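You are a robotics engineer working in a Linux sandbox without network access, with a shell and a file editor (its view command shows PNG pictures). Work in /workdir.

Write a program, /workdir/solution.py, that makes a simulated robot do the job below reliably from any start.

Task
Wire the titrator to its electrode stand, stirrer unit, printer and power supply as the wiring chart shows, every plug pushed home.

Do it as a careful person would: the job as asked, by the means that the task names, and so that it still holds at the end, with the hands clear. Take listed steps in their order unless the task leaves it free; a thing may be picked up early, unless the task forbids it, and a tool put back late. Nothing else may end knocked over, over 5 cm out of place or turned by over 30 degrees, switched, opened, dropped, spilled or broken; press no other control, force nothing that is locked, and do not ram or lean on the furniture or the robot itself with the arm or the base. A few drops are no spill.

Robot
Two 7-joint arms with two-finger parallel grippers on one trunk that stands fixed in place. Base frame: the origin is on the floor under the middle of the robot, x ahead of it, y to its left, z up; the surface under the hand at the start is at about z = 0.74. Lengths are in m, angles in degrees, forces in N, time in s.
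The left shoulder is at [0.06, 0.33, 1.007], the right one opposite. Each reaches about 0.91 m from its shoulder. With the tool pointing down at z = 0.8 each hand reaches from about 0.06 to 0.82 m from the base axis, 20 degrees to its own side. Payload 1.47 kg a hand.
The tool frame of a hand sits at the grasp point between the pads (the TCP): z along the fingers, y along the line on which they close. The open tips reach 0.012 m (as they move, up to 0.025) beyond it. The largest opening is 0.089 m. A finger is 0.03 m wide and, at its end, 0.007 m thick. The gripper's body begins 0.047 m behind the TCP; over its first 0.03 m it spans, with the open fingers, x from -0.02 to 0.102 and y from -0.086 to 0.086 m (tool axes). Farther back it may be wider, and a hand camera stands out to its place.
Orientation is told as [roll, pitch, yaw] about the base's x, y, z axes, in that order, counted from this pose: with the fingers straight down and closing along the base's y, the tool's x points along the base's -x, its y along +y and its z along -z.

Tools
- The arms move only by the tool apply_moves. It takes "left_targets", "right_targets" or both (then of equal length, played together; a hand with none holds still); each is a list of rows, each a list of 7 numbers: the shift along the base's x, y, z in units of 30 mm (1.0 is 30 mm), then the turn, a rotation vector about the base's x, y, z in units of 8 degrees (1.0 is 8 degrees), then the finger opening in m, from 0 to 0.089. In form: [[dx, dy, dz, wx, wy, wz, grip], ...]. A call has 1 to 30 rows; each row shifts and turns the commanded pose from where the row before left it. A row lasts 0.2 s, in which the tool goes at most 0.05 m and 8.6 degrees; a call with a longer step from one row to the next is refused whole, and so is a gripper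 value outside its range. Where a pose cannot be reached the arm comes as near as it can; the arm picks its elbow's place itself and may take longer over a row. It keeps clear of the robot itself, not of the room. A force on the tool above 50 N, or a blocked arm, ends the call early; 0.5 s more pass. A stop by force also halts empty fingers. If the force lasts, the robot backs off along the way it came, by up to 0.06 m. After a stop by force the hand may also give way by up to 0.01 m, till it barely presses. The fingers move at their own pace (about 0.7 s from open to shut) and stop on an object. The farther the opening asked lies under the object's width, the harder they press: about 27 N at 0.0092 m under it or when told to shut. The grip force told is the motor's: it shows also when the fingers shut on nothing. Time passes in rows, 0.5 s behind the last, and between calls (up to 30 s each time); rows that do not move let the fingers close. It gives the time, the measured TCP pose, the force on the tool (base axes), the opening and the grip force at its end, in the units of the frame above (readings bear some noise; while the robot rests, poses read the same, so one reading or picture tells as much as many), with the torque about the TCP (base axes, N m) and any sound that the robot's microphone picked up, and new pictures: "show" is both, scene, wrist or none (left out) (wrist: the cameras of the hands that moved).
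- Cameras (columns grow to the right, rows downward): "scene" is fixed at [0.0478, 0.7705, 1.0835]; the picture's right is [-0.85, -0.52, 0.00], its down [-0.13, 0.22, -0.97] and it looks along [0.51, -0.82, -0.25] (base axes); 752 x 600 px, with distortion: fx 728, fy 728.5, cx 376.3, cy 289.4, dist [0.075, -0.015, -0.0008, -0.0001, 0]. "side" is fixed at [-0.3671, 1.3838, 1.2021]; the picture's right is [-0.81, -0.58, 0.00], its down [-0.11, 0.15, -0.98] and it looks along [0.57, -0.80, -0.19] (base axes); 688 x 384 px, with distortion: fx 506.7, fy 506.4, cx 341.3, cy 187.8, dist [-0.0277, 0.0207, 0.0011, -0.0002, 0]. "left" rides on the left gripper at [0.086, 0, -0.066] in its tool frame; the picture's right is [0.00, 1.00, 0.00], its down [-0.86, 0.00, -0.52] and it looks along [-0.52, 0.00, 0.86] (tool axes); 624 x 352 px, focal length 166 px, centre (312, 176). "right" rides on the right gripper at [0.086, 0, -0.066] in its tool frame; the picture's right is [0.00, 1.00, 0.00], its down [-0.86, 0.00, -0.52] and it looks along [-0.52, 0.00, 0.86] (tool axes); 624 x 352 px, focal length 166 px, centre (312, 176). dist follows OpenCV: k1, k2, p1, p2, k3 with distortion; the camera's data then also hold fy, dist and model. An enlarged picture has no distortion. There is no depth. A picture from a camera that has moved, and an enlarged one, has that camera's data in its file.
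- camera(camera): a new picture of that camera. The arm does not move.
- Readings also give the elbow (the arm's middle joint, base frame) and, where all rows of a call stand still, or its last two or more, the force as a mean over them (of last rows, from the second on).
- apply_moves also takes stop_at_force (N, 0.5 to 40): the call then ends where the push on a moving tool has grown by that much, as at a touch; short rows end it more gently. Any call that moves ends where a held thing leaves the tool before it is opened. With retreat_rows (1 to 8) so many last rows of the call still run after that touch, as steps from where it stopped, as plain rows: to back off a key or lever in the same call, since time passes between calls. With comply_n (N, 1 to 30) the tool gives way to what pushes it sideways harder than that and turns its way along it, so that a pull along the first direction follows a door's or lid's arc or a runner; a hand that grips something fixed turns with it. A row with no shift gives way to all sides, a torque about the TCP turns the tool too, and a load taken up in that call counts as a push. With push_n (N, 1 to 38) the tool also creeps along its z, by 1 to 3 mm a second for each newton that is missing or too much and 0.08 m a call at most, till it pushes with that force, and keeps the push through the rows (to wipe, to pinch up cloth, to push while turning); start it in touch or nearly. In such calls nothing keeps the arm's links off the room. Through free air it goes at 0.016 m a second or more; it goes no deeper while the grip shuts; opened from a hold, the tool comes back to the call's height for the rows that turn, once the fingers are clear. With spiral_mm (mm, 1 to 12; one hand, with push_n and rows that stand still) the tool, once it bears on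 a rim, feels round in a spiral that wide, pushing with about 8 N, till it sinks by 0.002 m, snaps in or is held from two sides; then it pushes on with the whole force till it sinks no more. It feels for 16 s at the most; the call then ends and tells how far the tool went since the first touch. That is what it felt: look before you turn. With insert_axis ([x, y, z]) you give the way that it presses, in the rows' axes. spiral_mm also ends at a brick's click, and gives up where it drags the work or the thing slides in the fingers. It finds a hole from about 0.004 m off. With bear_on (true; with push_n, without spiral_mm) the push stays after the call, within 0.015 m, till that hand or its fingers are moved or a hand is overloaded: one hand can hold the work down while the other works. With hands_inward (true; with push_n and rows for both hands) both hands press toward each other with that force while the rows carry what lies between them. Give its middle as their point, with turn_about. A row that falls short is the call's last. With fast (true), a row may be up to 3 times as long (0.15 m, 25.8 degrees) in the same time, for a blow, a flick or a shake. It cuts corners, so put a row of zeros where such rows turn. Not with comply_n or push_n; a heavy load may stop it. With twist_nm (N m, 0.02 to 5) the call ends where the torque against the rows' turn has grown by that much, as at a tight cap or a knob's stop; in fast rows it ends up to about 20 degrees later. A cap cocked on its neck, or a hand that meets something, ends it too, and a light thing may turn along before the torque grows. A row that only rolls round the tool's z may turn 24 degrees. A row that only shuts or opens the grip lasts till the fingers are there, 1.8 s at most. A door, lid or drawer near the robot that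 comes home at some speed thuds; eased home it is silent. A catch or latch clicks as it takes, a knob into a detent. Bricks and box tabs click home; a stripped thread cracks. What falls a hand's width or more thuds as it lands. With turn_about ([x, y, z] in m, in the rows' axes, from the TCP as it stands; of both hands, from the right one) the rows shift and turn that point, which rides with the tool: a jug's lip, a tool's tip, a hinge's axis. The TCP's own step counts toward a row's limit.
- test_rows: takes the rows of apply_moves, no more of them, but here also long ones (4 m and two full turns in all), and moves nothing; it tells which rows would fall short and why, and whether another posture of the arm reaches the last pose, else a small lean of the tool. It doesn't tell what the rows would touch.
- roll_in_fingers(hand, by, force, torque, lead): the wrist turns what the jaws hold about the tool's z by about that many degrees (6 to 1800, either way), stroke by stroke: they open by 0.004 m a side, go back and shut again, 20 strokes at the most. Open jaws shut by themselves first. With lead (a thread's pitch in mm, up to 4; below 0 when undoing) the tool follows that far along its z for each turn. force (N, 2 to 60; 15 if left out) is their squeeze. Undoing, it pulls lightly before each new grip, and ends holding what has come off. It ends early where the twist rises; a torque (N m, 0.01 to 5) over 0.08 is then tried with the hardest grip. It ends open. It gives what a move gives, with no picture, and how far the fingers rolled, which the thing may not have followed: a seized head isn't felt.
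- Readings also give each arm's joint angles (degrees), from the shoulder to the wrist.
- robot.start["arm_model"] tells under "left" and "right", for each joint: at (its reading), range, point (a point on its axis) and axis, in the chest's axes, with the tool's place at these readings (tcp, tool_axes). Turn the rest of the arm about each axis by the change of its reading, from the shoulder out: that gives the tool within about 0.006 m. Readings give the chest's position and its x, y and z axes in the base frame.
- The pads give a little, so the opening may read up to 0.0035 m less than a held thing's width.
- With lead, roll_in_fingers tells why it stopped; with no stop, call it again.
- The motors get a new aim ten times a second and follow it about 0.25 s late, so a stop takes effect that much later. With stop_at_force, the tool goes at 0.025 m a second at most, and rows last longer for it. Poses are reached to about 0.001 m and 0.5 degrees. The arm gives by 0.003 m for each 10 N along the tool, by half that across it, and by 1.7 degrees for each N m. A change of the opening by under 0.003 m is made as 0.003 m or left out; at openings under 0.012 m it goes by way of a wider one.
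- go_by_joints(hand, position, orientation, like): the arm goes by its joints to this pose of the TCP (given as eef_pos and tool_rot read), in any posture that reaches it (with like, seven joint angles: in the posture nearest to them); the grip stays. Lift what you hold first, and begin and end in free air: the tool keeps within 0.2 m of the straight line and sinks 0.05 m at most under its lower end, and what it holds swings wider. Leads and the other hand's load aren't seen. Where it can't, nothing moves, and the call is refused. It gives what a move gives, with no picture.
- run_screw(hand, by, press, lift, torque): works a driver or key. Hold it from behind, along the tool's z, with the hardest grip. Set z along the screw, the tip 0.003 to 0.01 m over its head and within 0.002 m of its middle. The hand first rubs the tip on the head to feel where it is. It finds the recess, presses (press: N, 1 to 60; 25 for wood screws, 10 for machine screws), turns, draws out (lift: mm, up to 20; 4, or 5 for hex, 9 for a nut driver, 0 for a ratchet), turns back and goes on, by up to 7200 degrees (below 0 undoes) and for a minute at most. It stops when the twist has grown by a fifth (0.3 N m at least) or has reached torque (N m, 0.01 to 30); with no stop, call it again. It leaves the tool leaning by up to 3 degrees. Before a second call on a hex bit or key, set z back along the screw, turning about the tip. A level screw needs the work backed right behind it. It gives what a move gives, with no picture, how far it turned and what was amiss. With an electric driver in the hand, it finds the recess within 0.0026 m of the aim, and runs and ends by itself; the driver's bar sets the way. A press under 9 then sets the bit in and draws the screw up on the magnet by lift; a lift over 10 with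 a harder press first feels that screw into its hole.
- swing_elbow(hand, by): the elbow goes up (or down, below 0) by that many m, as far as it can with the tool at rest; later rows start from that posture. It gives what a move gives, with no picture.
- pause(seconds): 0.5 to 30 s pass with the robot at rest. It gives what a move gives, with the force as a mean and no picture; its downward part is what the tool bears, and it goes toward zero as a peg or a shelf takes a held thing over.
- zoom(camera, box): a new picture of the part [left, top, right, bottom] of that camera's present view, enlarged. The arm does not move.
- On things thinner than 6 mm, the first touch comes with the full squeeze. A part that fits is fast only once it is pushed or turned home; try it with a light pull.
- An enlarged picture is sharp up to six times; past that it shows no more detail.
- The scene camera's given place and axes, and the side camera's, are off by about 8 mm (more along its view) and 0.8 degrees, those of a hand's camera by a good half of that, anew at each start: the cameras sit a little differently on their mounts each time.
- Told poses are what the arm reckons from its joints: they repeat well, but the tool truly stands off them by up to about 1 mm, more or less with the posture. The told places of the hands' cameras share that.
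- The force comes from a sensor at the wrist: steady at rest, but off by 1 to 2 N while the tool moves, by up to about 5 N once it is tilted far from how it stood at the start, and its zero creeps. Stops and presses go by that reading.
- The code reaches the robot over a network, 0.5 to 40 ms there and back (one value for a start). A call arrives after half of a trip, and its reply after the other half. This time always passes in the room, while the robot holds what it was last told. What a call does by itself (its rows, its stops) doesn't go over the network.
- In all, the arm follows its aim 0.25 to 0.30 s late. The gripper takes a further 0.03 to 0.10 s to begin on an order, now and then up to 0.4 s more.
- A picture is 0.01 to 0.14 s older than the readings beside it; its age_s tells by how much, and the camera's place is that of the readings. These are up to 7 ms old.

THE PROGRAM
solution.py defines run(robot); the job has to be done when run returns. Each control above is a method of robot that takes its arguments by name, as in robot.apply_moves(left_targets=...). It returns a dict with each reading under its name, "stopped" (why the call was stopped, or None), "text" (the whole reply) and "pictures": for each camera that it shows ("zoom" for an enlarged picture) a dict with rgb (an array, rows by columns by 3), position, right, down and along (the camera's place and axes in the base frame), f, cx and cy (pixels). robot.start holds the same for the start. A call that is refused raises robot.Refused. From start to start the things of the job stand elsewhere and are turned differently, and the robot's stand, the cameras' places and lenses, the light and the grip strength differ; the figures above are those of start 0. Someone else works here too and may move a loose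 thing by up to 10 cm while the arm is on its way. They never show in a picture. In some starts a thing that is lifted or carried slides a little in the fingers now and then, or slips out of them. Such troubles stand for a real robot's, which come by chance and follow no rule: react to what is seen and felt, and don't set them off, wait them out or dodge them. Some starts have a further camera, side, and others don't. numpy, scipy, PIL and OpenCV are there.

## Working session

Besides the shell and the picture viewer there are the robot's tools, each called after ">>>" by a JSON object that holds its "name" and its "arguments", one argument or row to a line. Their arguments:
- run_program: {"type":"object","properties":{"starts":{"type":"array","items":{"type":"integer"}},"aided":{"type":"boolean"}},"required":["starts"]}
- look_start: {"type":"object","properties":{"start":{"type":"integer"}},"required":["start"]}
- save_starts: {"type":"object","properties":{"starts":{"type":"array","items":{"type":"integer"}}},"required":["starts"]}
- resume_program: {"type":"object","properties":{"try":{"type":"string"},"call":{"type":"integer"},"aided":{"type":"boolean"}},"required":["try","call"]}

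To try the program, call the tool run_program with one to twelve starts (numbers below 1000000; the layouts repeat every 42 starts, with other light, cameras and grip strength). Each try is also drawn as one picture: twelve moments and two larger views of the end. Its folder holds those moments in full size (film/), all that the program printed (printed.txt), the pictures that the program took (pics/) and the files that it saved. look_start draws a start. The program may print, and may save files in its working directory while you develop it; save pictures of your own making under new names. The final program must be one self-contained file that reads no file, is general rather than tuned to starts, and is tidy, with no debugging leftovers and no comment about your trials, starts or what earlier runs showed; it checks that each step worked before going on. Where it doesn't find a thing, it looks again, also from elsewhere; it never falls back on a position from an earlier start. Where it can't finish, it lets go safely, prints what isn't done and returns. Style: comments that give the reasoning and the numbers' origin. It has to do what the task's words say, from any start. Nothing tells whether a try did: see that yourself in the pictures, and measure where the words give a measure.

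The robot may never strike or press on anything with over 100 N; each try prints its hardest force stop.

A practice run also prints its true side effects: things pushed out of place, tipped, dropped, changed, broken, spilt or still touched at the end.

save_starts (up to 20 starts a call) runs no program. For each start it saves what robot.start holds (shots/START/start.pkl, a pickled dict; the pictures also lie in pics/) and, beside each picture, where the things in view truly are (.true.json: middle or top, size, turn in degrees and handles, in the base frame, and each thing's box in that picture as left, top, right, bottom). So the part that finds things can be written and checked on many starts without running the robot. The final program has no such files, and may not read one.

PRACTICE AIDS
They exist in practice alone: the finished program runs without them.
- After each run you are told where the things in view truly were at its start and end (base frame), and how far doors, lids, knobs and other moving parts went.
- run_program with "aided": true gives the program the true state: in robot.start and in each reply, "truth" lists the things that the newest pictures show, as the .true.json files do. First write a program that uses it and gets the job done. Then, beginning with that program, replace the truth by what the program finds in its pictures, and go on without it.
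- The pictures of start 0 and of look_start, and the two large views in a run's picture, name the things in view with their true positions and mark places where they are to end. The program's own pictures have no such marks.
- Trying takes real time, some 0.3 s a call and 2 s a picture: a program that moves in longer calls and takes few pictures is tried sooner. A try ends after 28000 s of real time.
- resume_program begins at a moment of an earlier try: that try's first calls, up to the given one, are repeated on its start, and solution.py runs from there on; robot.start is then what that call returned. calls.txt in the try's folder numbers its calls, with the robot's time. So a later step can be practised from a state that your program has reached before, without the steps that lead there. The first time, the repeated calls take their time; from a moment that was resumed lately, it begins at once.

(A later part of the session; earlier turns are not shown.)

```bash
cd /workdir && wc -l dev/p1_vision.py dev/p2_hand.py dev/p3_job.py && cat dev/p3_job.py | sed -n 1,420p
```

```text
  818 dev/p1_vision.py
  173 dev/p2_hand.py
  804 dev/p3_job.py
 1795 total


# ---------------------------------------------------------------- the order of the work

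Socket = namedtuple("Socket", "colour unit index")
SOCKETS = [Socket(colour, name, index) for colour, (unit, port) in CHART.items()
           for name, index in ((unit, 0), ("titrator", [p.name for p in UNITS["titrator"].ports].index(port)))]
CORD = 0.43  # a cord's length

# A plug on the bench: its pose, the points of its cord as far as that could be
# followed, and the leads that the cord meets at each.
Loose = namedtuple("Loose", "pose cord meets")


def partner(socket):
    return next(other for other in SOCKETS if other.colour == socket.colour and other != socket)


def in_turn(socket, empty):
    """Whether a socket may be the next of the empty ones: a lead's first end may go in early,
    but the leads are completed in the order of the task and the chart, the power supply's last."""
    return partner(socket) in empty or socket.colour == min((other.colour for other in empty), key=list(CHART).index)


def cord_between(first, second):
    """About how the stiff cord runs, seen from above: the curve of its length that leaves both plugs straight."""
    t = np.linspace(0, 1, 40)[:, None]
    weights = np.hstack([(1 - t) ** 3, 3 * t * (1 - t) ** 2, 3 * t ** 2 * (1 - t), t ** 3])
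    for handle in np.arange(0.04, 0.4, 0.01):
        curve = weights @ np.array([first([-0.025, 0, 0]), first([-handle, 0, 0]),
                                    second([-handle, 0, 0]), second([-0.025, 0, 0])])[:, :2]
        if length(np.diff(curve, axis=0)).sum() > CORD:
            break
    return curve


def best_order(loose, seats):
    """The order for the loose plugs in which moved cords get least in the way of plugs still to be taken.

    For each socket, `loose` gives its plug on the bench and `seats` that plug's pose when it is home.
    """
    @lru_cache(maxsize=None)
    def covers(socket, partner_lies, target):
        other = partner(socket)
        # Only a cord's first half is foreseeable from this end; it hangs highest there, too.
        curve = cord_between(seats[socket], loose[other].pose if partner_lies else seats[other])[:20]
        return np.max(np.exp(-(length(curve - loose[target].pose.p[:2]) / 0.03) ** 2) * np.linspace(1, 0.5, 20))

    def outward(socket):
        return np.sign(seats[socket].p[1] - seats[partner(socket)].p[1])

    @lru_cache(maxsize=None)
    def disturbs(socket, other):
        beyond = outward(socket) * (seats[socket].p - loose[other].pose.p)[1]
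        if other.colour == socket.colour:
            # Carried past its partner, a plug lays the cord across that one and twists it.
            return 2 * np.clip((0.05 - beyond) / 0.05, 0, 1.5)
        if socket.unit == other.unit and outward(socket) != outward(other) and beyond > -0.03:
            # Carried past a plug that comes from the titrator's other side, it shuts that one in.
            return 3 * min((beyond + 0.03) / 0.04, 1)
        # A loop that is drawn away sweeps along a plug that lies in it, or whose cord soon enters it.
        loop = loose[socket].cord[:, :2].astype(np.float32)
        inside = [np.exp(-k / 8) for k, point in enumerate([loose[other].pose.p, *loose[other].cord[:10]])
                  if cv2.pointPolygonTest(loop, tuple(point[:2]), False) > 0]
        way = abs(seats[socket].p[1] - loose[socket].pose.p[1])
        return 1.5 * max(inside, default=0) * min(0.3 + way / 0.2, 1)

    def hooks(socket, colour):
        # Lifted out of the loop of a finished lead, a plug hooks its cord round that and pulls its plugs askew.
        low, high = sorted(seat.p[1] for other, seat in seats.items() if other.colour == colour)
        return low < loose[socket].pose.p[1] < high and not low < seats[socket].p[1] < high

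    def risk(socket, left):
        return (sum(covers(moved, partner(moved) in left, socket) for moved in loose if moved not in left)
                + sum(covers(moved, False, socket) for moved in SOCKETS
                      if moved not in loose and partner(moved) in loose and partner(moved) not in left)
                + sum(disturbs(socket, other) for other in left - {socket})
                + sum(hooks(socket, colour) for colour in set(CHART) - {other.colour for other in left}))

    @lru_cache(maxsize=None)
    def cheapest(left):
        options = [(risk(socket, left) + cheapest(left - {socket})[0], [socket] + cheapest(left - {socket})[1])
                   for socket in sorted(left) if in_turn(socket, left)]
        return min(options, default=(0.0, []))

    dbg("plan", cheapest(frozenset(loose))[0], *[s.colour[:3] + ">" + s.unit[:3] for s in cheapest(frozenset(loose))[1]])
    return cheapest(frozenset(loose))[1]


# ---------------------------------------------------------------- getting at a plug

# The hand on a plug, in the plug's frame. The fingers' links stay 7 mm behind
# the plug's shoulder, and their ends 2 mm over the bench.
GRIP = Pose([-0.011, 0, 0.0205])
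LINKS = np.array([0.019, 0, 0.034])  # the links' foremost point, in the hand's frame
FINGERS = 0.025  # how far the fingers' ends reach below the hand
OVER_CORDS = 0.0025  # this much higher, the fingers clear a cord that lies flat
OVER_PLUGS = 0.0125  # and this much, a plug

# Where the fingers come down, from their place on the plug, and how far open. They
# then slide into place, and so push aside any cord that lies across the plug.
Entry = namedtuple("Entry", "ahead left opening")
ENTRIES = [Entry(ahead * MM, left * MM, opening) for opening in (AJAR, NARROW)
           for ahead, left in ((0, 0), (-12, 0), (-24, 0), (-36, 0), (-48, 0), (12, 0), (24, 0), (36, 0),
                               (0, 32), (0, -32))]


def under_fingers(points, pose, opening, spare=0.003):
    """How many of the points lie under or between the fingers (30 by 7 mm) of a hand at that pose."""
    away = np.abs(pose.inverse()(points))
    return np.sum((away[:, 0] < 0.015 + spare) & (away[:, 1] < opening / 2 + 0.007 + spare))


class Hemmed(Trouble):
    """The fingers cannot get at a plug where it lies."""


class Misplaced(Trouble):
    """A unit does not stand where it was thought to."""


# ---------------------------------------------------------------- the job

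STIFFNESS = 2500  # N/m at a held plug: bending and tilting, the arm gives 0.4 mm for each N
PUSH_LIMIT = 38  # N: plugs take up to 30, and rub in their ports
TUG_LIMIT = 5  # N: a seated plug comes out at 8
REACH = 0.85  # from the base's axis to a port: the hand's 0.82 and a plug
BENCH_DEPTH = 0.27  # from the titrator to just short of the bench's front edge
CARRY_HEIGHT = 0.11  # takes a plug and the fingers over the top of every housing
PLUG_SPACING = 0.042  # leaves room for a finger between two plugs


class Job:
    def __init__(self, robot):
        self.left, self.right = self.hands = Hand(robot, "left"), Hand(robot, "right")
        self.mishaps = (Trouble, robot.Refused)
        self.faces = {}  # where each unit's face was last seen
        self.loose = {}  # for each empty socket, where its plug was last seen
        self.leads = {}  # for each colour, points of the bench on which that lead was last seen
        self.done = set()
        self.failures = Counter()
        self.entries_tried = {socket: Counter() for socket in SOCKETS}  # since its plug was last moved
        self.pinches_tried = Counter()
        self.found_tilted = Counter()
        self.missed = Counter()
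        self.untwistings = 0
        self.unplugged = set()
        self.mistaken = []  # places that looked like a plug only from afar

    def port(self, socket):
        """A port's pose, level: where a plug's shoulder ends up."""
        pose = port_pose(socket.unit, self.faces[socket.unit], socket.index)
        return level(pose.p, pose.heading)

    def seat(self, socket):
        return self.port(socket).moved([-BODY[0] * MM, 0, 0])

    def hands_for(self, socket):
        """Both hands; first the one on the side of the titrator where this lead's unit stands."""
        on_left = self.faces[CHART[socket.colour][0]].p[1] > self.faces["titrator"].p[1]
        return self.hands if on_left else self.hands[::-1]

    def take_turn(self, hand, inward=False):
        (self.right if hand is self.left else self.left).park()
        if hand.parked or hand.turns_inward != inward:
            hand.wind(inward)

    def hand_for(self, socket, pose, *later):
        """Makes ready a hand whose wrist can turn to that pose on the bench, and that reaches the later ones."""
        for inward in (False, True):
            for hand in self.hands_for(socket):
                way = hand.outward * (-1 if inward else 1)
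                # Wound inward, an arm is at ease only on its own side; else it reaches well across.
                if pose.heading * way > -80 and pose.p[1] * hand.outward > (0.15 if inward else -0.25):
                    hand.park()
                    self.take_turn(hand, inward)
                    # The whole way is tried, as it decides where the elbow ends up; and 5 degrees to spare.
                    if hand.reaches(hand.overlooking(pose.p), pose.raised(0.15), pose,
                                    pose.moved(turn=[0, 0, -5 * way]), *later):
                        return hand
        raise Hemmed(f"the {socket.colour} plug is out of reach")

    def room_before(self, point):
        """How far a point lies in front of the unit that is nearest to it sideways, and that unit."""
        local = {name: face.inverse()(point) for name, face in self.faces.items()}
        nearest = min(local, key=lambda name: abs(local[name][1]) - UNITS[name].width * MM / 2)
        return -local[nearest][0], UNITS[nearest]

    def on_open_bench(self, point):
        # Nearer to a unit than 12 mm is its shadow.
        return 0.012 < self.room_before(point)[0] and self.faces["titrator"].p[0] - point[0] < BENCH_DEPTH

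    def spots(self, near, reach):
        """Places for a plug's axis, well clear of units and bench edge, up to `reach` left and right of a point."""
        return np.array([[self.faces["titrator"].p[0] - before, near[1] + aside, BENCH + BODY[2] * MM]
                         for before in np.arange(0.09, 0.205, 0.01) for aside in np.arange(-reach, reach + MM, 0.01)])

    def free_spot(self, socket, spots, wanted):
        """For a socket's plug, the one of these places that is near the wanted one and clear of other leads."""
        taken = np.vstack([self.other_end(socket)(np.outer(np.arange(-0.06, 0.03, 0.01), [1, 0, 0])),
                           *(points for colour, points in self.leads.items() if colour != socket.colour)])
        body = np.outer([-0.02, 0, 0.02], [1, 0, 0])
        room = np.array([length(taken[:, None] - spot - body).min(initial=0.03) for spot in spots])
        taut = np.maximum(length(spots - self.other_end(socket).p) - (CORD - 0.1), 0)
        return spots[np.argmax(room - taut - 0.25 * length(spots - wanted))]

    def other_end(self, socket):
        """The pose of the plug at the other end of this socket's lead."""
        other = partner(socket)
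        return self.loose[other].pose if other in self.loose else self.seat(other)

    def cord_side(self, socket):
        """1 if the cord leads to the left from this socket, else -1."""
        return np.copysign(1, self.other_end(socket).p[1] - self.port(socket).p[1])

    def clear_of_units(self, pose):
        """Whether the fingers and the gripper's body have room at that pose."""
        outline = along_lines([((16, -24, -24), (16, 24, -24), 3), ((-16, -24, -24), (-16, 24, -24), 3),
                               ((19, -30, 10), (19, 30, 10), 3), ((-19, -30, 10), (-19, 30, 10), 3),
                               ((20, -66, 47), (20, 66, 47), 9), ((-20, -66, 47), (-20, 66, 47), 2),
                               ((-102, -35, 47), (-102, 35, 47), 3)])[0]
        for point in pose(outline):
            room, unit = self.room_before(point)
            if room < 0.004 and point[2] < BENCH + (unit.height + 3) * MM:
                return False
        return True

    # ------------------------------------------------------------ looking round

    def survey(self, wanted):
        """Looks along the bench for the wanted units, wherever none is yet thought to stand."""
        sightings = []
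        for x, y, z in ((0.38, 0.17, 0.92), (0.33, 0.3, 0.94), (0.43, 0.1, 0.95)):
            for hand in self.hands:
                self.take_turn(hand)
                if not hand.calibrated:
                    hand.calibrate()
                hand.opening = WIDE
                hand.move(level([x, y * hand.outward, z], 0).moved(turn=[0, -35, 0]))
                for aside in (0, 0.3):
                    spot = level([x + 0.19, (y + aside) * hand.outward, BENCH + PORT_HEIGHT * MM], 0)
                    sightings += search_faces(hand.look(spot.p, 2), list(UNITS), spot, 0.16, 0.25, 27)
            found = name_faces(s for s in in_one_row(sightings) if s.name in wanted and length(s.pose.p[:2]) < REACH
                               and not any(overlap(s, *known) for known in self.faces.items()))
            dbg("survey", *[x for n, s in found.items() for x in (n[:3], s.score, s.pose)])
            # A face in plain view scores 0.65 and more, a chance match up to 0.55.
            if sum(sighting.score > 0.6 for sighting in found.values()) == len(wanted):
                break
        self.faces.update((name, sighting.pose) for name, sighting in found.items())
        if len(self.faces) < len(UNITS):
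            raise Trouble("not found: " + ", ".join(set(UNITS) - set(self.faces)))

    def plugs_in(self, view, colour, masks, middle, reach):
        """The plugs of a colour that lie within `reach` of a point, as (score, pose), best first."""
        size = int(2 * reach / MM)
        return find_plugs(view, colour, masks, middle[:2] - reach, (size, size), self.on_open_bench)

    def follow(self, view, colour, masks, pose):
        cord = trace_cord(view, colour, masks, pose, 45)
        meets = leads_along(view, colour, masks, cord)
        # Beyond the bench, the dark floor looks like the black lead.
        return Loose(pose, cord, [met if self.on_open_bench(point) else set() for point, met in zip(cord, meets)])

    def look_for_plugs(self, shift):
        """Each hand looks down on its half of the bench, for the plugs of the empty sockets."""
        middle = self.faces["titrator"].p
        found = {colour: [] for colour in CHART}
        self.leads = {colour: np.zeros((0, 3)) for colour in CHART}
        for hand in sorted(self.hands, key=lambda hand: hand.parked):
            hand.opening = AJAR
            if hand.turns_inward:
                hand.wind(False)
            hand.move(level([middle[0] - 0.13 + shift[0], middle[1] + (0.2 + shift[1]) * hand.outward, 1.0], 0))
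            # The upper part of the picture, short of the fingers, shows the bench from the front edge to the units.
            view = hand.look(hand.pose([-0.12, 0, -0.26]), 1.7)
            masks = colour_masks(view)
            for colour in CHART:
                points = view.on_plane(np.argwhere(masks[colour] > 0.5)[::5, ::-1], BENCH)
                self.leads[colour] = np.vstack([self.leads[colour], points[middle[0] - points[:, 0] < BENCH_DEPTH]])
                # A plug that cords have come to cover is taken to lie where it did, till a closer look misses it.
                covered = [(0.48, plug.pose) for socket, plug in self.loose.items() if socket.colour == colour]
                for score, pose in self.plugs_in(view, colour, masks, view.hand.p, 0.4) + covered:
                    # Of two pictures of a plug, the one that sees it more from above counts.
                    score -= 0.2 * max(abs(pose.p[1] - view.camera.p[1]) - 0.2, 0) / 0.15
                    score -= 0.15 * sum(c == colour and length(pose.p - p) < 0.015 for c, p in self.mistaken)
                    found[colour].append((score, self.follow(view, colour, masks, pose)))
        before, self.loose = self.loose, {}
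        for colour, candidates in found.items():
            plugs = []
            for score, plug in sorted(candidates, key=lambda candidate: -candidate[0]):
                if score > 0.45 and all(length(plug.pose.p - other.pose.p) > 0.02 for other in plugs):
                    plugs.append(plug)
            dbg("  plugs", colour, *[x for s, p in sorted(candidates, key=lambda c: -c[0])[:4] if s > 0.4 for x in (s, p.pose, len(p.cord))])
            empty = sorted((s for s in SOCKETS if s.colour == colour and s not in self.done),
                           key=lambda s: self.port(s).p[1])
            plugs = plugs[:len(empty)]
            if len(plugs) == 1:
                empty.sort(key=lambda s: length((before[s].pose if s in before else self.port(s)).p - plugs[0].pose.p))
            # The left plug goes to the left socket: crossed over, the stiff cord stands up in a loop.
            leftward = rotation([0, 0, 90]) @ sum((plug.pose.R[:, 0] for plug in plugs), np.array([0.5, 0, 0]))
            self.loose.update(zip(empty, sorted(plugs, key=lambda plug: plug.pose.p @ leftward)))

    def look_down_on(self, hand, point, zoom):
        """A picture from straight above a point, and its colour masks."""
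        hand.opening = AJAR
        hand.move(hand.overlooking(point))
        view = hand.look(point, zoom)
        return view, colour_masks(view)

    def viewpoint(self, socket, side):
        """The hand's pose for a look at a port: above and before it, and to its left if `side` is 1."""
        return self.port(socket).moved([-0.08, 0.055 * side, 0.09], [0, -30, 0])

    def find_face(self, hand, socket, side, move):
        """Finds a socket's unit anew, from that side or else the other; gives the view."""
        name = socket.unit
        for pose in (self.viewpoint(socket, side), self.viewpoint(socket, -side)):
            move(pose)
            face = self.faces[name]
            # The second, wider search is for a unit that someone has moved.
            for zoom, names, reach, turn in ((2.2 if name == "titrator" else 3, [name], 0.03, 12),
                                             (1.4, list(UNITS), 0.12, 30)):
                view = hand.look(face.p, zoom)
                # Faces look alike when plugs hide their print, but none stands in another's place.
                sightings = [s for s in search_faces(view, names, face, reach, reach, turn)
                             if not any(overlap(s, other, self.faces[other]) for other in UNITS if other != s.name)]
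                sighting = name_faces(sightings).get(name)
                if sighting:
                    pose, quality = fit_face(view, name, sighting.pose)
                    dbg("  face", name, sighting.score, "fit", face.inverse() @ pose, quality)
                    if quality > 0.7:
                        self.faces[name] = pose
                        return view
        raise Misplaced(f"the {name} is not to be seen")

    # ------------------------------------------------------------ freeing a plug

    def uppermost(self, pair):
        """For each place where two plugs' cords cross, from the plugs on, the socket of the upper one."""
        def inner_crossings(cords):
            return crossings(*(cord[:28] for cord in cords))  # farther on is the loop's other end

        plugs = [self.loose[socket] for socket in pair]
        places = inner_crossings(plug.cord for plug in plugs)
        if not places:
            return []
        hand = self.hands_for(pair[0])[0]
        self.take_turn(hand)
        # The picture reaches 0.09 m toward the robot from its aim, and 0.14 m away.
        nearest = min((plugs[0].cord[int(place[0])] for place in places), key=lambda point: point[0])
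        view, masks = self.look_down_on(hand, 0.7 * nearest + 0.15 * (plugs[0].pose.p + plugs[1].pose.p), 2.3)
        cords = [trace_cord(view, socket.colour, masks, plug.pose, 28) for socket, plug in zip(pair, plugs)]
        k = int(pair[0].colour == "black")  # a gap shows best in a bright cord
        return [pair[1 - k if passes_under(view, masks[pair[k].colour], cords[k], place[k]) else k]
                for place in inner_crossings(cords)]

    def untwisting_move(self):
        """The next move toward parting two linked leads, as a socket and a pose for its plug, or None.

        Leads can lie linked like the rings of a chain, and those of the titrator's opposite sides
        are too short to be plugged in so. Seen from their inner plugs, the cords are twisted
        once round: lifting the plug of the upper cord over the other undoes half of that turn.
        """
        if self.untwistings >= 7 or any(socket.unit == "titrator" for socket in self.done):
            return None
        inner = [socket for socket in self.loose if socket.unit == "titrator"]
        for pair in itertools.product(*([s for s in inner if self.hands_for(s)[0] is hand] for hand in self.hands)):
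            uppers = self.uppermost(pair)
            swapped = self.loose[pair[0]].pose.p[1] < self.loose[pair[1]].pose.p[1]
            dbg("  uppers", *uppers, "swapped", swapped)
            if len(set(uppers[:2])) == 2 or (len(uppers) == 1 and swapped):
                self.untwistings += 1
                socket, lower = uppers[0], pair[pair[0] == uppers[0]]
                passed = self.loose[lower].pose
                way, gap = np.sign(passed.p[1] - self.loose[socket].pose.p[1]), PLUG_SPACING
                # Both plugs will pass beyond the lower one's place, so its lead's other end makes room first.
                if not swapped and partner(lower) in self.loose:
                    if way * (self.other_end(lower).p - passed.p)[1] < 2.5 * PLUG_SPACING:
                        socket, gap = partner(lower), 3 * PLUG_SPACING
                spots = self.spots(passed.p + [0, way * (gap + 0.03), 0], 0.03)
                spot = self.free_spot(socket, spots, passed.p + [0, way * gap, 0])
                return socket, level(spot, np.clip(passed.heading, -25, 25))
        return None

    def entangled(self, socket, plug, among):
        """For how many steps from its plug a cord may be wound round a lead of the titrator's other side.

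        Lifted over such a lead, the plug might link the two: it has to be drawn through first.
        Only the leads count whose titrator end is `among` these sockets.
        """
        others = {s.colour for s in among if s.unit == "titrator" and self.hands_for(s) != self.hands_for(socket)}
        steps = [k + 1 for k, met in enumerate(plug.meets[:25]) if met & others]
        return max(steps, default=0) if socket.unit == "titrator" else 0

    def choose_pinch(self, hand, socket):
        """Where to pinch a plug's cord, just past any tangle, and where to draw it: two poses of the hand."""
        colour, plug = socket.colour, self.loose[socket]
        middle = plug.cord[min(self.entangled(socket, plug, SOCKETS) + 5, len(plug.cord) - 1)]
        view, masks = self.look_down_on(hand, middle, 2)
        plug = self.follow(view, colour, masks, plug.pose)
        wound = self.entangled(socket, plug, SOCKETS)
        clutter = clutter_round(view, colour, masks, plug.pose, plug.cord[:wound + 18])
        pinches = []
        for k in range(2, min(wound + 15, len(plug.cord) - 1)):
            # Of the two headings along the cord, the one that the wrist turns to.
            heading = ((heading_of(plug.cord[k + 1] - plug.cord[k - 1]) * hand.outward + 30) % 180 - 30) * hand.outward
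            pose = level([*plug.cord[k, :2], BENCH + FINGERS], heading)
            if self.clear_of_units(pose) and self.on_open_bench(pose.p):
                cost = (under_fingers(clutter.all, pose, NARROW) + 4 * k + 500 * (k < wound + 2)
                        + 60 * self.pinches_tried[socket, k // 3])
                pinches.append((cost, k, pose))
        if not pinches:
            raise Trouble(f"the {colour} cord is not to be got at")
        cost, k, pose = min(pinches)
        self.pinches_tried[socket, k // 3] += 1
        # Far enough for the plug (50 mm long) to pass the tangle; not so far that the cord pulls at its other end.
        spots = self.spots(pose.p, 0.24)
        short = np.abs(length(spots - plug.cord[wound if wound < k else 0]) - k * CORD_STEP - 0.07)
        taut = np.maximum(length(spots - self.other_end(socket)([-0.06, 0, 0])) - (CORD - k * CORD_STEP - 0.06), 0)
        # The plug trails some 0.04 m behind, and the gripper's body needs up to 0.1 m round it.
```

```bash
cd /workdir && sed -n 420,804p dev/p3_job.py
```

```text
        # The plug trails some 0.04 m behind, and the gripper's body needs up to 0.1 m round it.
        cramped = np.maximum(spots[:, 0] - (self.faces["titrator"].p[0] - 0.14), 0)
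        goal = spots[np.argmin(short + 5 * taut + 0.4 * cramped + 0.4 * length(spots - pose.p))]
        dbg("DRAW", hand.side, socket, plug.pose, "wound", wound, "at", k, "cost", cost, pose, "to", goal * 1e3)
        return pose, Pose([*goal[:2], pose.p[2]], pose.R)

    def draw_free(self, socket):
        """Pinches a plug's cord where that lies free, and draws the plug away by it."""
        hand = self.hands_for(socket)[0]
        hand.park()
        self.take_turn(hand)
        self.entries_tried[socket].clear()
        pinch, goal = self.choose_pinch(hand, socket)
        hand.opening = NARROW
        hand.move(pinch.raised(0.15))
        hand.check_at(pinch.raised(0.15))
        hand.move(pinch.raised(0.06))
        try:
            if hand.move(pinch.raised(0.004), step=0.005, stop_at_force=3):
                hand.nudge(-0.006 * UP, stop_at_force=3)
            dbg("  down", pinch.inverse() @ hand.pose, bool(hand.reply["stopped"]))
            if hand.is_at(pinch, 0.006):
                hand.set_opening(0)
                dbg("  pinched", hand.width * 1e3)
                hand.move(hand.pose.raised(0.012), goal.raised(0.012), goal.raised(0.004), step=0.012, stop_at_force=3)
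                dbg("  drawn", hand.pose, hand.width * 1e3, (hand.reply["stopped"] or "")[:60])
                # Back the way it came: a loop that is stretched round a finger would cling and be torn up with it.
                hand.set_opening(NARROW)
                hand.move(hand.pose.raised(0.015), pinch.raised(0.04), step=0.012, stop_at_force=3)
        finally:
            self.let_go(hand)

    def retrieve(self, hand, socket):
        """Draws out a plug that is not to be seen, between two units say, by the last of its cord that is."""
        start = self.other_end(socket)
        view, masks = self.look_down_on(hand, start([-0.17, 0, 0]), 1.2)
        cord = view.on_plane(view.project(trace_cord(view, socket.colour, masks, start, 45)), BENCH + BODY[2] * MM)
        cord = [point for point in cord if self.on_open_bench(point)]
        dbg("RETRIEVE", socket, len(cord), cord and cord[-1])
        if len(cord) < 10:
            raise Trouble(f"the {socket.colour} lead is not to be seen")
        as_if = level(cord[-1], heading_of(cord[-1] - cord[-3])).moved([(BODY[0] + SLEEVE[0]) * MM, 0, 0])
        self.loose[socket] = self.follow(view, socket.colour, masks, as_if)
        self.draw_free(socket)

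    # ------------------------------------------------------------ taking a plug

    def look_closer(self, hand, socket):
        """A loose plug's pose, and the clutter round it."""
        colour, plug = socket.colour, self.loose[socket].pose
        view, masks = self.look_down_on(hand, plug.p, 3)
        for score, guess in self.plugs_in(view, colour, masks, plug.p, 0.04):
            if length(guess.p - plug.p) < 0.02:
                seen, quality = fit_lying(view, colour, guess, 2.5)
                dbg("  above", score, plug.inverse() @ seen, quality)
                if score > 0.45 and quality > 0.3 and abs((plug.inverse() @ seen).heading) < 45:
                    return seen, clutter_round(view, colour, masks, seen, trace_cord(view, colour, masks, seen, 8))
        self.mistaken.append((colour, plug.p))
        raise Trouble(f"the {colour} plug is not where it was seen")

    def choose_entry(self, socket, plug, clutter):
        """The way for the fingers to a plug that is least cluttered; one that has failed counts less."""
        def start(entry):
            return plug.moved([entry.ahead, entry.left, 0]) @ GRIP

        def is_open(entry):
            return all(self.clear_of_units(pose) and under_fingers(clutter.solid, pose, entry.opening, 0) < 20
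                       for pose in (start(entry), plug @ GRIP))

        def cost(entry):
            # A cord right across the fingers' way counts about 200; the simpler of two free ways wins.
            return (under_fingers(clutter.all, start(entry), entry.opening) + 70 * self.entries_tried[socket][entry[:2]]
                    + 500 * abs(entry.ahead) + 1500 * abs(entry.left) + 8 * (entry.opening < AJAR))

        entry = min(filter(is_open, ENTRIES), key=cost, default=None)
        dbg("  entry", entry and np.array(entry) * 1e3, entry and under_fingers(clutter.all, start(entry), entry.opening), "direct", under_fingers(clutter.all, plug @ GRIP, AJAR), "solid", under_fingers(clutter.solid, plug @ GRIP, NARROW, 0))
        if entry is None:
            raise Hemmed(f"there is no room beside the {socket.colour} plug")
        self.entries_tried[socket][entry[:2]] += 1
        return entry

    def hover_over(self, hand, colour, plug):
        """From close by, with the fingers just over any hanging cord: the plug's exact pose."""
        for height, step in ((0.15, 0.04), (0.05, 0.02)):
            hand.move((plug @ GRIP).raised(height), step=step)
            hand.check_at((plug @ GRIP).raised(height))
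        view = hand.look(plug.p, 3.3)
        seen, quality = fit_lying(view, colour, plug, 7)
        dbg("  hover", plug.inverse() @ seen, quality)
        if quality > 0.5:
            return seen
        # It may lie tilted or half hidden, and still be there.
        for score, guess in self.plugs_in(view, colour, colour_masks(view), plug.p, 0.04):
            if score > 0.45 and length(guess.p - plug.p) < 0.012:
                return Pose(guess.p, plug.R)
        raise Trouble(f"the {colour} plug has moved")

    def grasp(self, hand, socket):
        """Takes hold of a socket's plug on the bench; gives its pose in the hand."""
        colour = socket.colour
        plug, clutter = self.look_closer(hand, socket)
        entry = self.choose_entry(socket, plug, clutter)
        cluttered = under_fingers(clutter.all, plug @ GRIP, AJAR) > 10
        nose_covered = np.sum(length(clutter.all - plug([0.015, 0, 0])) < 0.016) > 10
        plug = self.hover_over(hand, colour, plug)
        final = (plug @ GRIP).raised(OVER_CORDS * cluttered)
        beside = final.moved([entry.ahead, entry.left, 0])
        hand.opening = entry.opening
        hand.move(beside.raised(0.05))
        sweep = OVER_PLUGS - OVER_CORDS * cluttered if entry.left else 0
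        hand.move(beside.raised(sweep), final.raised(sweep), final, step=0.005, stop_at_force=6)
        dbg("  down", final.inverse() @ hand.pose, bool(hand.reply["stopped"]))
        if not hand.is_at(final, 0.004):
            raise Trouble(f"the fingers met something beside the {colour} plug")
        if not hand.shut_on_plug():
            raise Trouble(f"the {colour} plug is not squarely in the fingers")
        dbg("  width", hand.width * 1e3, Pose((hand.pose.inverse() @ plug).p * [1, 0, 1]))
        self.entries_tried[socket].clear()
        hold = Pose((hand.pose.inverse() @ plug).p * [1, 0, 1])
        if entry.ahead < 0 or nose_covered:
            # Backward along the bench first: that takes the plug's nose out from under the cord.
            self.carry(hand, hand.pose.moved([-0.04, 0, 0.004]))
        return hold

    def carry(self, hand, *targets):
        """Moves with a plug in the hand, and stops if its cord catches or it meets something."""
        for target in targets:
            # A cord that slips off the fingers ends a call, too, with the plug still held.
            while not hand.move(target, step=0.012, stop_at_force=TUG_LIMIT) and hand.holding:
                if "left the tool" not in hand.reply["stopped"]:
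                    raise Trouble("the plug or its cord caught on something")
            if not hand.holding:
                raise Trouble("the plug slipped out of the fingers")
            hand.check_at(target)

    def lay_down(self, hand, hold, pose):
        """Brings the held plug to that pose on the bench, over whatever lies between."""
        target = pose @ hold.inverse()
        dbg("  lay down", pose)
        height = max(hand.pose.p[2], target.p[2] + 0.07)
        hand.move(Pose([*hand.pose.p[:2], height], hand.pose.R), step=0.012, stop_at_force=TUG_LIMIT)
        hand.move(Pose([*target.p[:2], height], target.R), step=0.012, stop_at_force=TUG_LIMIT)
        # Let go of just over the bench, a plug on its side is turned flat by its twisted cord.
        above = 0.015 if hand.on_its_side else 0
        hand.move(Pose([*hand.pose.p[:2], target.p[2] + above], hand.pose.R), step=0.008, stop_at_force=TUG_LIMIT)
        hand.set_opening(0.036)  # swung round by its cord, the plug wedges in less than its diagonal

    def put_aside(self, hand, socket, hold):
        """Lays the held plug before its socket, where it can be taken properly."""
        # The nearer its other end, the less the stiff cord swings the plug round; so nearer each time.
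        wanted = self.seat(socket)([-0.1, 0.04 * self.cord_side(socket) * min(self.failures[socket] + 1, 3), 0])
        self.lay_down(hand, hold, Pose(self.free_spot(socket, self.spots(hand.pose(hold.p), 0.08), wanted)))

    def let_go(self, hand):
        if hand.opening < NARROW:
            hand.set_opening(NARROW)
        hand.move(hand.pose.raised(0.05), step=0.012, stop_at_force=TUG_LIMIT)
        hand.move(Pose([*hand.pose.p[:2], max(hand.pose.p[2], 0.92)], hand.pose.R))

    # ------------------------------------------------------------ plugging in

    def aim(self, socket, hold, depth):
        """The hand's pose with the plug's tip that deep in its port (before it, if below 0)."""
        reach = (BODY[0] + TIPS[socket.colour].length) * MM
        return self.port(socket).moved([depth - reach, 0, 0]) @ hold.inverse()

    def tip(self, hand, socket, hold):
        """Where the tip's end is, in the port's frame."""
        reach = (BODY[0] + TIPS[socket.colour].length) * MM
        return (self.port(socket).inverse() @ hand.pose @ hold)([reach, 0, 0])

    def check_hold(self, view, socket, hold, slack):
        """The held plug's pose in the hand as a picture shows it, if the plug can be pushed in so."""
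        hold, quality = fit_held(view, socket.colour, hold, slack)
        dbg("  hold", view.opening * 1e3, hold, quality)
        # The links have to stay behind the plug's shoulder, and a third of its body between the fingers.
        if quality < 0.45 or hold.inverse()(LINKS)[0] > (BODY[0] - 0.5) * MM or hold.p[0] > 0.02:
            raise Trouble(f"the {socket.colour} plug has slid in the fingers")
        # A large pitch is measured up to 4 degrees short, which can jam the tip. If it won't get less, it is risked.
        if abs(hold.R[2, 0]) > np.sin(np.radians(5)):
            self.found_tilted[socket] += 1
            if self.found_tilted[socket] % 4 in (1, 2):
                raise Trouble(f"the {socket.colour} plug is tilted in the fingers")
        return hold

    def line_up(self, hand, socket, hold):
        """Sees plug and port in one picture, so that the camera's errors cancel; gives the hold and if that worked."""
        colour, name = socket.colour, socket.unit
        # A little too low, the tip leaves the hole in view.
        self.carry(hand, self.aim(socket, hold, -0.025).raised(0.02), self.aim(socket, hold, -0.014).raised(-0.004))
        view = hand.look(hand.pose(hold([BODY[0] * MM, 0, 0])), 3.2)
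        # Carried, a plug keeps its place between the fingers, but its cord may pull its tail down.
        hold = self.check_hold(view, socket, hold, (0.5 * MM, 0.5 * MM, 4))
        guess = self.port(socket)
        place, quality = fit_port(view, colour, guess, view.hand @ hold)
        dbg("  lineup face", Pose(guess.inverse()(place)), quality)
        if quality > 0.4:
            self.faces[name] = level(self.faces[name].p + place - guess.p, guess.heading)
        return hold, quality > 0.4

    def push_home(self, hand, socket, hold):
        """Pushes the plug into its port; tells whether it snapped in."""
        for _ in range(3):
            hand.move(self.aim(socket, hold, -0.004), step=0.004, stop_at_force=TUG_LIMIT)
            if length(self.tip(hand, socket, hold)[1:]) < 0.5 * MM:
                break
        if not hand.is_at(self.aim(socket, hold, -0.004), 0.0025):
            return False
        axes, zero, upright = self.port(socket).R, hand.force, self.aim(socket, hold, 0)
        tip = TIPS[socket.colour].length * MM
        hand.nudge(axes @ [0.004 + tip, 0, 0], stop_at_force=2.5)
        dbg("  touch", self.tip(hand, socket, hold) * 1e3, (hand.force - zero) @ axes)
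        told, push, rise = hand.pose, 0, 0
        # A light unit may slide first, till the rail behind the units holds it. The titrator
        # stands firm up to 20 N, more than a plug needs: if it slides, the tip has missed its hole.
        deepest = tip + (0.012 if socket.unit == "titrator" else 0.15)
        while not hand.heard("snap") and hand.holding and push < PUSH_LIMIT:
            if self.tip(hand, socket, hold)[0] > deepest:
                break
            # The bent arm strays and tilts, so each step also yields sideways and rights the hand.
            across = np.clip(0.6 * ((hand.force - zero) @ axes)[1:] / STIFFNESS, -1.5 * MM, 1.5 * MM)
            shift = axes @ [0.004 if rise < 1.5 and push < 25 else 0.002, *across]
            turn = np.clip(0.7 * turn_between(hand.pose, upright), -1, 1)
            told = Pose(told.p + shift, rotation(turn) @ told.R) if hand.nudge(shift, turn) else hand.pose
            dbg("    push", self.tip(hand, socket, hold) * 1e3, (hand.force - zero) @ axes, "SNAP" * hand.heard("snap"))
            rise = -(hand.force - zero) @ axes[:, 0] - push
            push += rise
        snapped = hand.heard("snap")
        # Told to be where it is, the arm unbends without moving the plug.
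        hand.nudge(hand.pose.p - told.p, turn_between(told, hand.pose))
        dbg("    eased", self.tip(hand, socket, hold) * 1e3, (hand.force - zero) @ axes)
        # Home, the tip reckons 2.5 mm deeper than it is long.
        slid = self.tip(hand, socket, hold)[0] - (tip + 0.0025 if snapped else 0)
        dbg("  pushed", snapped, push, "slid", slid * 1e3)
        self.faces[socket.unit] = self.faces[socket.unit].moved([max(slid, 0), 0, 0])
        return snapped

    def plug_in(self, hand, socket, hold):
        """Plugs in what the hand has just taken; failing that, lays it where it can be taken properly."""
        colour = socket.colour
        side = self.cord_side(socket)  # from there, the plug and the fingers hide the least of the face
        try:
            if hand.on_its_side and len(TIPS[colour].section) == 2:  # a round tip goes in either way
                raise Trouble(f"the {colour} plug lies on its side")
            if not hand.reaches(hand.pose.raised(CARRY_HEIGHT), self.viewpoint(socket, side),
                                self.aim(socket, hold, -0.025), self.aim(socket, hold, 0.03)):
                raise Trouble(f"the {colour} plug has to be taken anew")
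            self.carry(hand, hand.pose.raised(CARRY_HEIGHT))
            hold = self.check_hold(hand.look(hand.pose(hold.p), 4), socket, hold, (4 * MM, 1 * MM, 3))
            for _ in range(2):
                self.find_face(hand, socket, side, lambda pose: self.carry(hand, pose))
                hold, seen = self.line_up(hand, socket, hold)
                if seen and self.push_home(hand, socket, hold):
                    self.done.add(socket)
                    return
                hand.move(Pose(hand.pose.p - 0.03 * self.port(socket).R[:, 0], hand.pose.R), step=0.004)
                self.carry(hand, hand.pose.raised(0.03))
                if seen:  # a push that misses turns the plug in the fingers
                    break
            raise Trouble(f"the {colour} plug does not go home")
        finally:
            if hand.holding and socket not in self.done:
                self.put_aside(hand, socket, hold)

    def take(self, socket, goal=None):
        """Takes a socket's plug off the bench and plugs it in, or lays it at the goal."""
        plug = self.loose[socket]
        dbg("CONNECT", socket, plug.pose, "failures", self.failures[socket], "wound", self.entangled(socket, plug, self.done), "goal", goal)
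        try:
            # The crossing may be a harmless one, so it is given up on after a few tugs.
            wound = self.entangled(socket, plug, self.done) and self.failures[socket] % 6 < 4
            if wound or sum(self.entries_tried[socket].values()) >= 2:
                raise Hemmed(f"the {socket.colour} plug lies badly")
            hand = self.hand_for(socket, plug.pose @ GRIP, *([(goal @ GRIP).raised(0.07)] if goal else []))
            try:
                hold = self.grasp(hand, socket)
                if goal:
                    self.lay_down(hand, hold, goal)
                else:
                    self.plug_in(hand, socket, hold)
            finally:
                self.let_go(hand)
        except Hemmed:
            self.draw_free(socket)
            raise

    def next_socket(self):
        empty = [socket for socket in SOCKETS if socket not in self.done]

        def rank(socket):
            # A plug that is hindered or keeps failing waits, at last even out of turn: moving others may free it.
            hindered = socket not in self.loose or self.entangled(socket, self.loose[socket], self.done) > 0
            return self.failures[socket] // 9 + (not in_turn(socket, empty)), self.failures[socket] // 3, hindered

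        return min(best_order(self.loose, {socket: self.seat(socket) for socket in SOCKETS}) + empty, key=rank)

    # ------------------------------------------------------------ checking

    def unplug(self, hand, socket, out):
        """Pulls out a plug that stands so far out of its seat. It is plugged in anew, as only the snap is proof."""
        self.unplugged.add(socket)
        grip = self.seat(socket).moved([-out, 0, 0]) @ GRIP
        # It may stand askew, so the fingers (7 mm thick) open as far as the next plug lets them.
        nearest = min(length(self.port(other).p - self.port(socket).p) for other in SOCKETS if other != socket)
        hand.opening = min(2 * float(nearest - BODY[1] * MM - 0.011), 0.05)
        hand.move(grip.moved([-0.02, 0, 0.07]))
        hand.check_at(grip.moved([-0.02, 0, 0.07]))
        try:
            if hand.move(grip.raised(0.04), grip, step=0.005, stop_at_force=3) and hand.shut_on_plug():
                hand.move(grip.moved([-0.03, 0, 0]), step=0.004, stop_at_force=20)
                dbg("  pulled", hand.width * 1e3, grip.inverse() @ hand.pose, hand.heard("pop"))
                # Such a plug is askew in the fingers, too; taken off the bench it is level.
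                self.put_aside(hand, socket, GRIP.inverse())
        finally:
            self.let_go(hand)

    def inspect(self, socket):
        """Makes sure that a socket's plug is home; one that stands part way out is pulled out."""
        hand = self.hands_for(socket)[0]
        self.take_turn(hand)
        self.done.discard(socket)
        # Flush plugs measure up to 0.5 mm out, those short of their catch 3.5 mm and more.
        # Between lie those that a tug at the cord has set askew: they get one more try.
        limit = 2.7 * MM if socket in self.unplugged else 1.2 * MM
        gaps = []
        for side in (0.5, -0.5, 1):
            hand.opening = WIDE
            view = self.find_face(hand, socket, side, hand.move)
            out, quality = fit_seated(view, socket.colour, self.seat(socket))
            dbg("  inspect", socket, out * 1e3, quality)
            if quality > 0.4 and out < limit:
                self.done.add(socket)
                return
            if quality > 0.3:
                gaps.append(out)
        self.missed[socket] += 1
        if len(gaps) >= 2 and self.missed[socket] % 3:
            self.unplug(hand, socket, np.median(gaps))
        elif self.missed[socket] > 2:  # by now, the fingers have failed twice, or the bench was searched twice more
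            self.retrieve(hand, socket)
        raise Trouble(f"the {socket.colour} plug is not home")

    def attempt(self, step, socket, *more):
        """Does a step for a socket; where that fails, a later round starts afresh."""
        try:
            step(socket, *more)
        except self.mishaps as trouble:
            dbg("TROUBLE", trouble)
            self.failures[socket] += 1
            if isinstance(trouble, Misplaced):
                self.survey([socket.unit])
        self.loose.pop(socket, None)

    def work(self):
        self.survey(list(UNITS))
        shifts = itertools.cycle([(-0.03, 0.12), (0.04, -0.06), (-0.06, 0.04)])
        shift = (0, 0)
        for _ in range(64):  # a round for each of the eight plugs, and plenty for mishaps
            self.look_for_plugs(shift)
            socket = self.next_socket()
            if socket in self.loose:
                shift = (0, 0)
                self.attempt(self.take, *(self.untwisting_move() or [socket]))
            else:  # a plug that is missing is looked for in its socket, and from elsewhere
                shift = next(shifts)
                self.attempt(self.inspect, socket)
            if len(self.done) == len(SOCKETS):
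                for socket in sorted(SOCKETS, key=lambda s: (self.hands_for(s)[0].side, self.port(s).p[1])):
                    self.attempt(self.inspect, socket)
                if len(self.done) == len(SOCKETS):
                    return


def run(robot):
    job = Job(robot)
    try:
        job.work()
    except job.mishaps as trouble:
        print("Stopped:", trouble)
    for hand in job.hands:
        with suppress(robot.Refused):
            hand.park()
    for socket in SOCKETS:
        if socket not in job.done:
            print(f"Not done: the {socket.colour} lead is not plugged into the {socket.unit}.")
```

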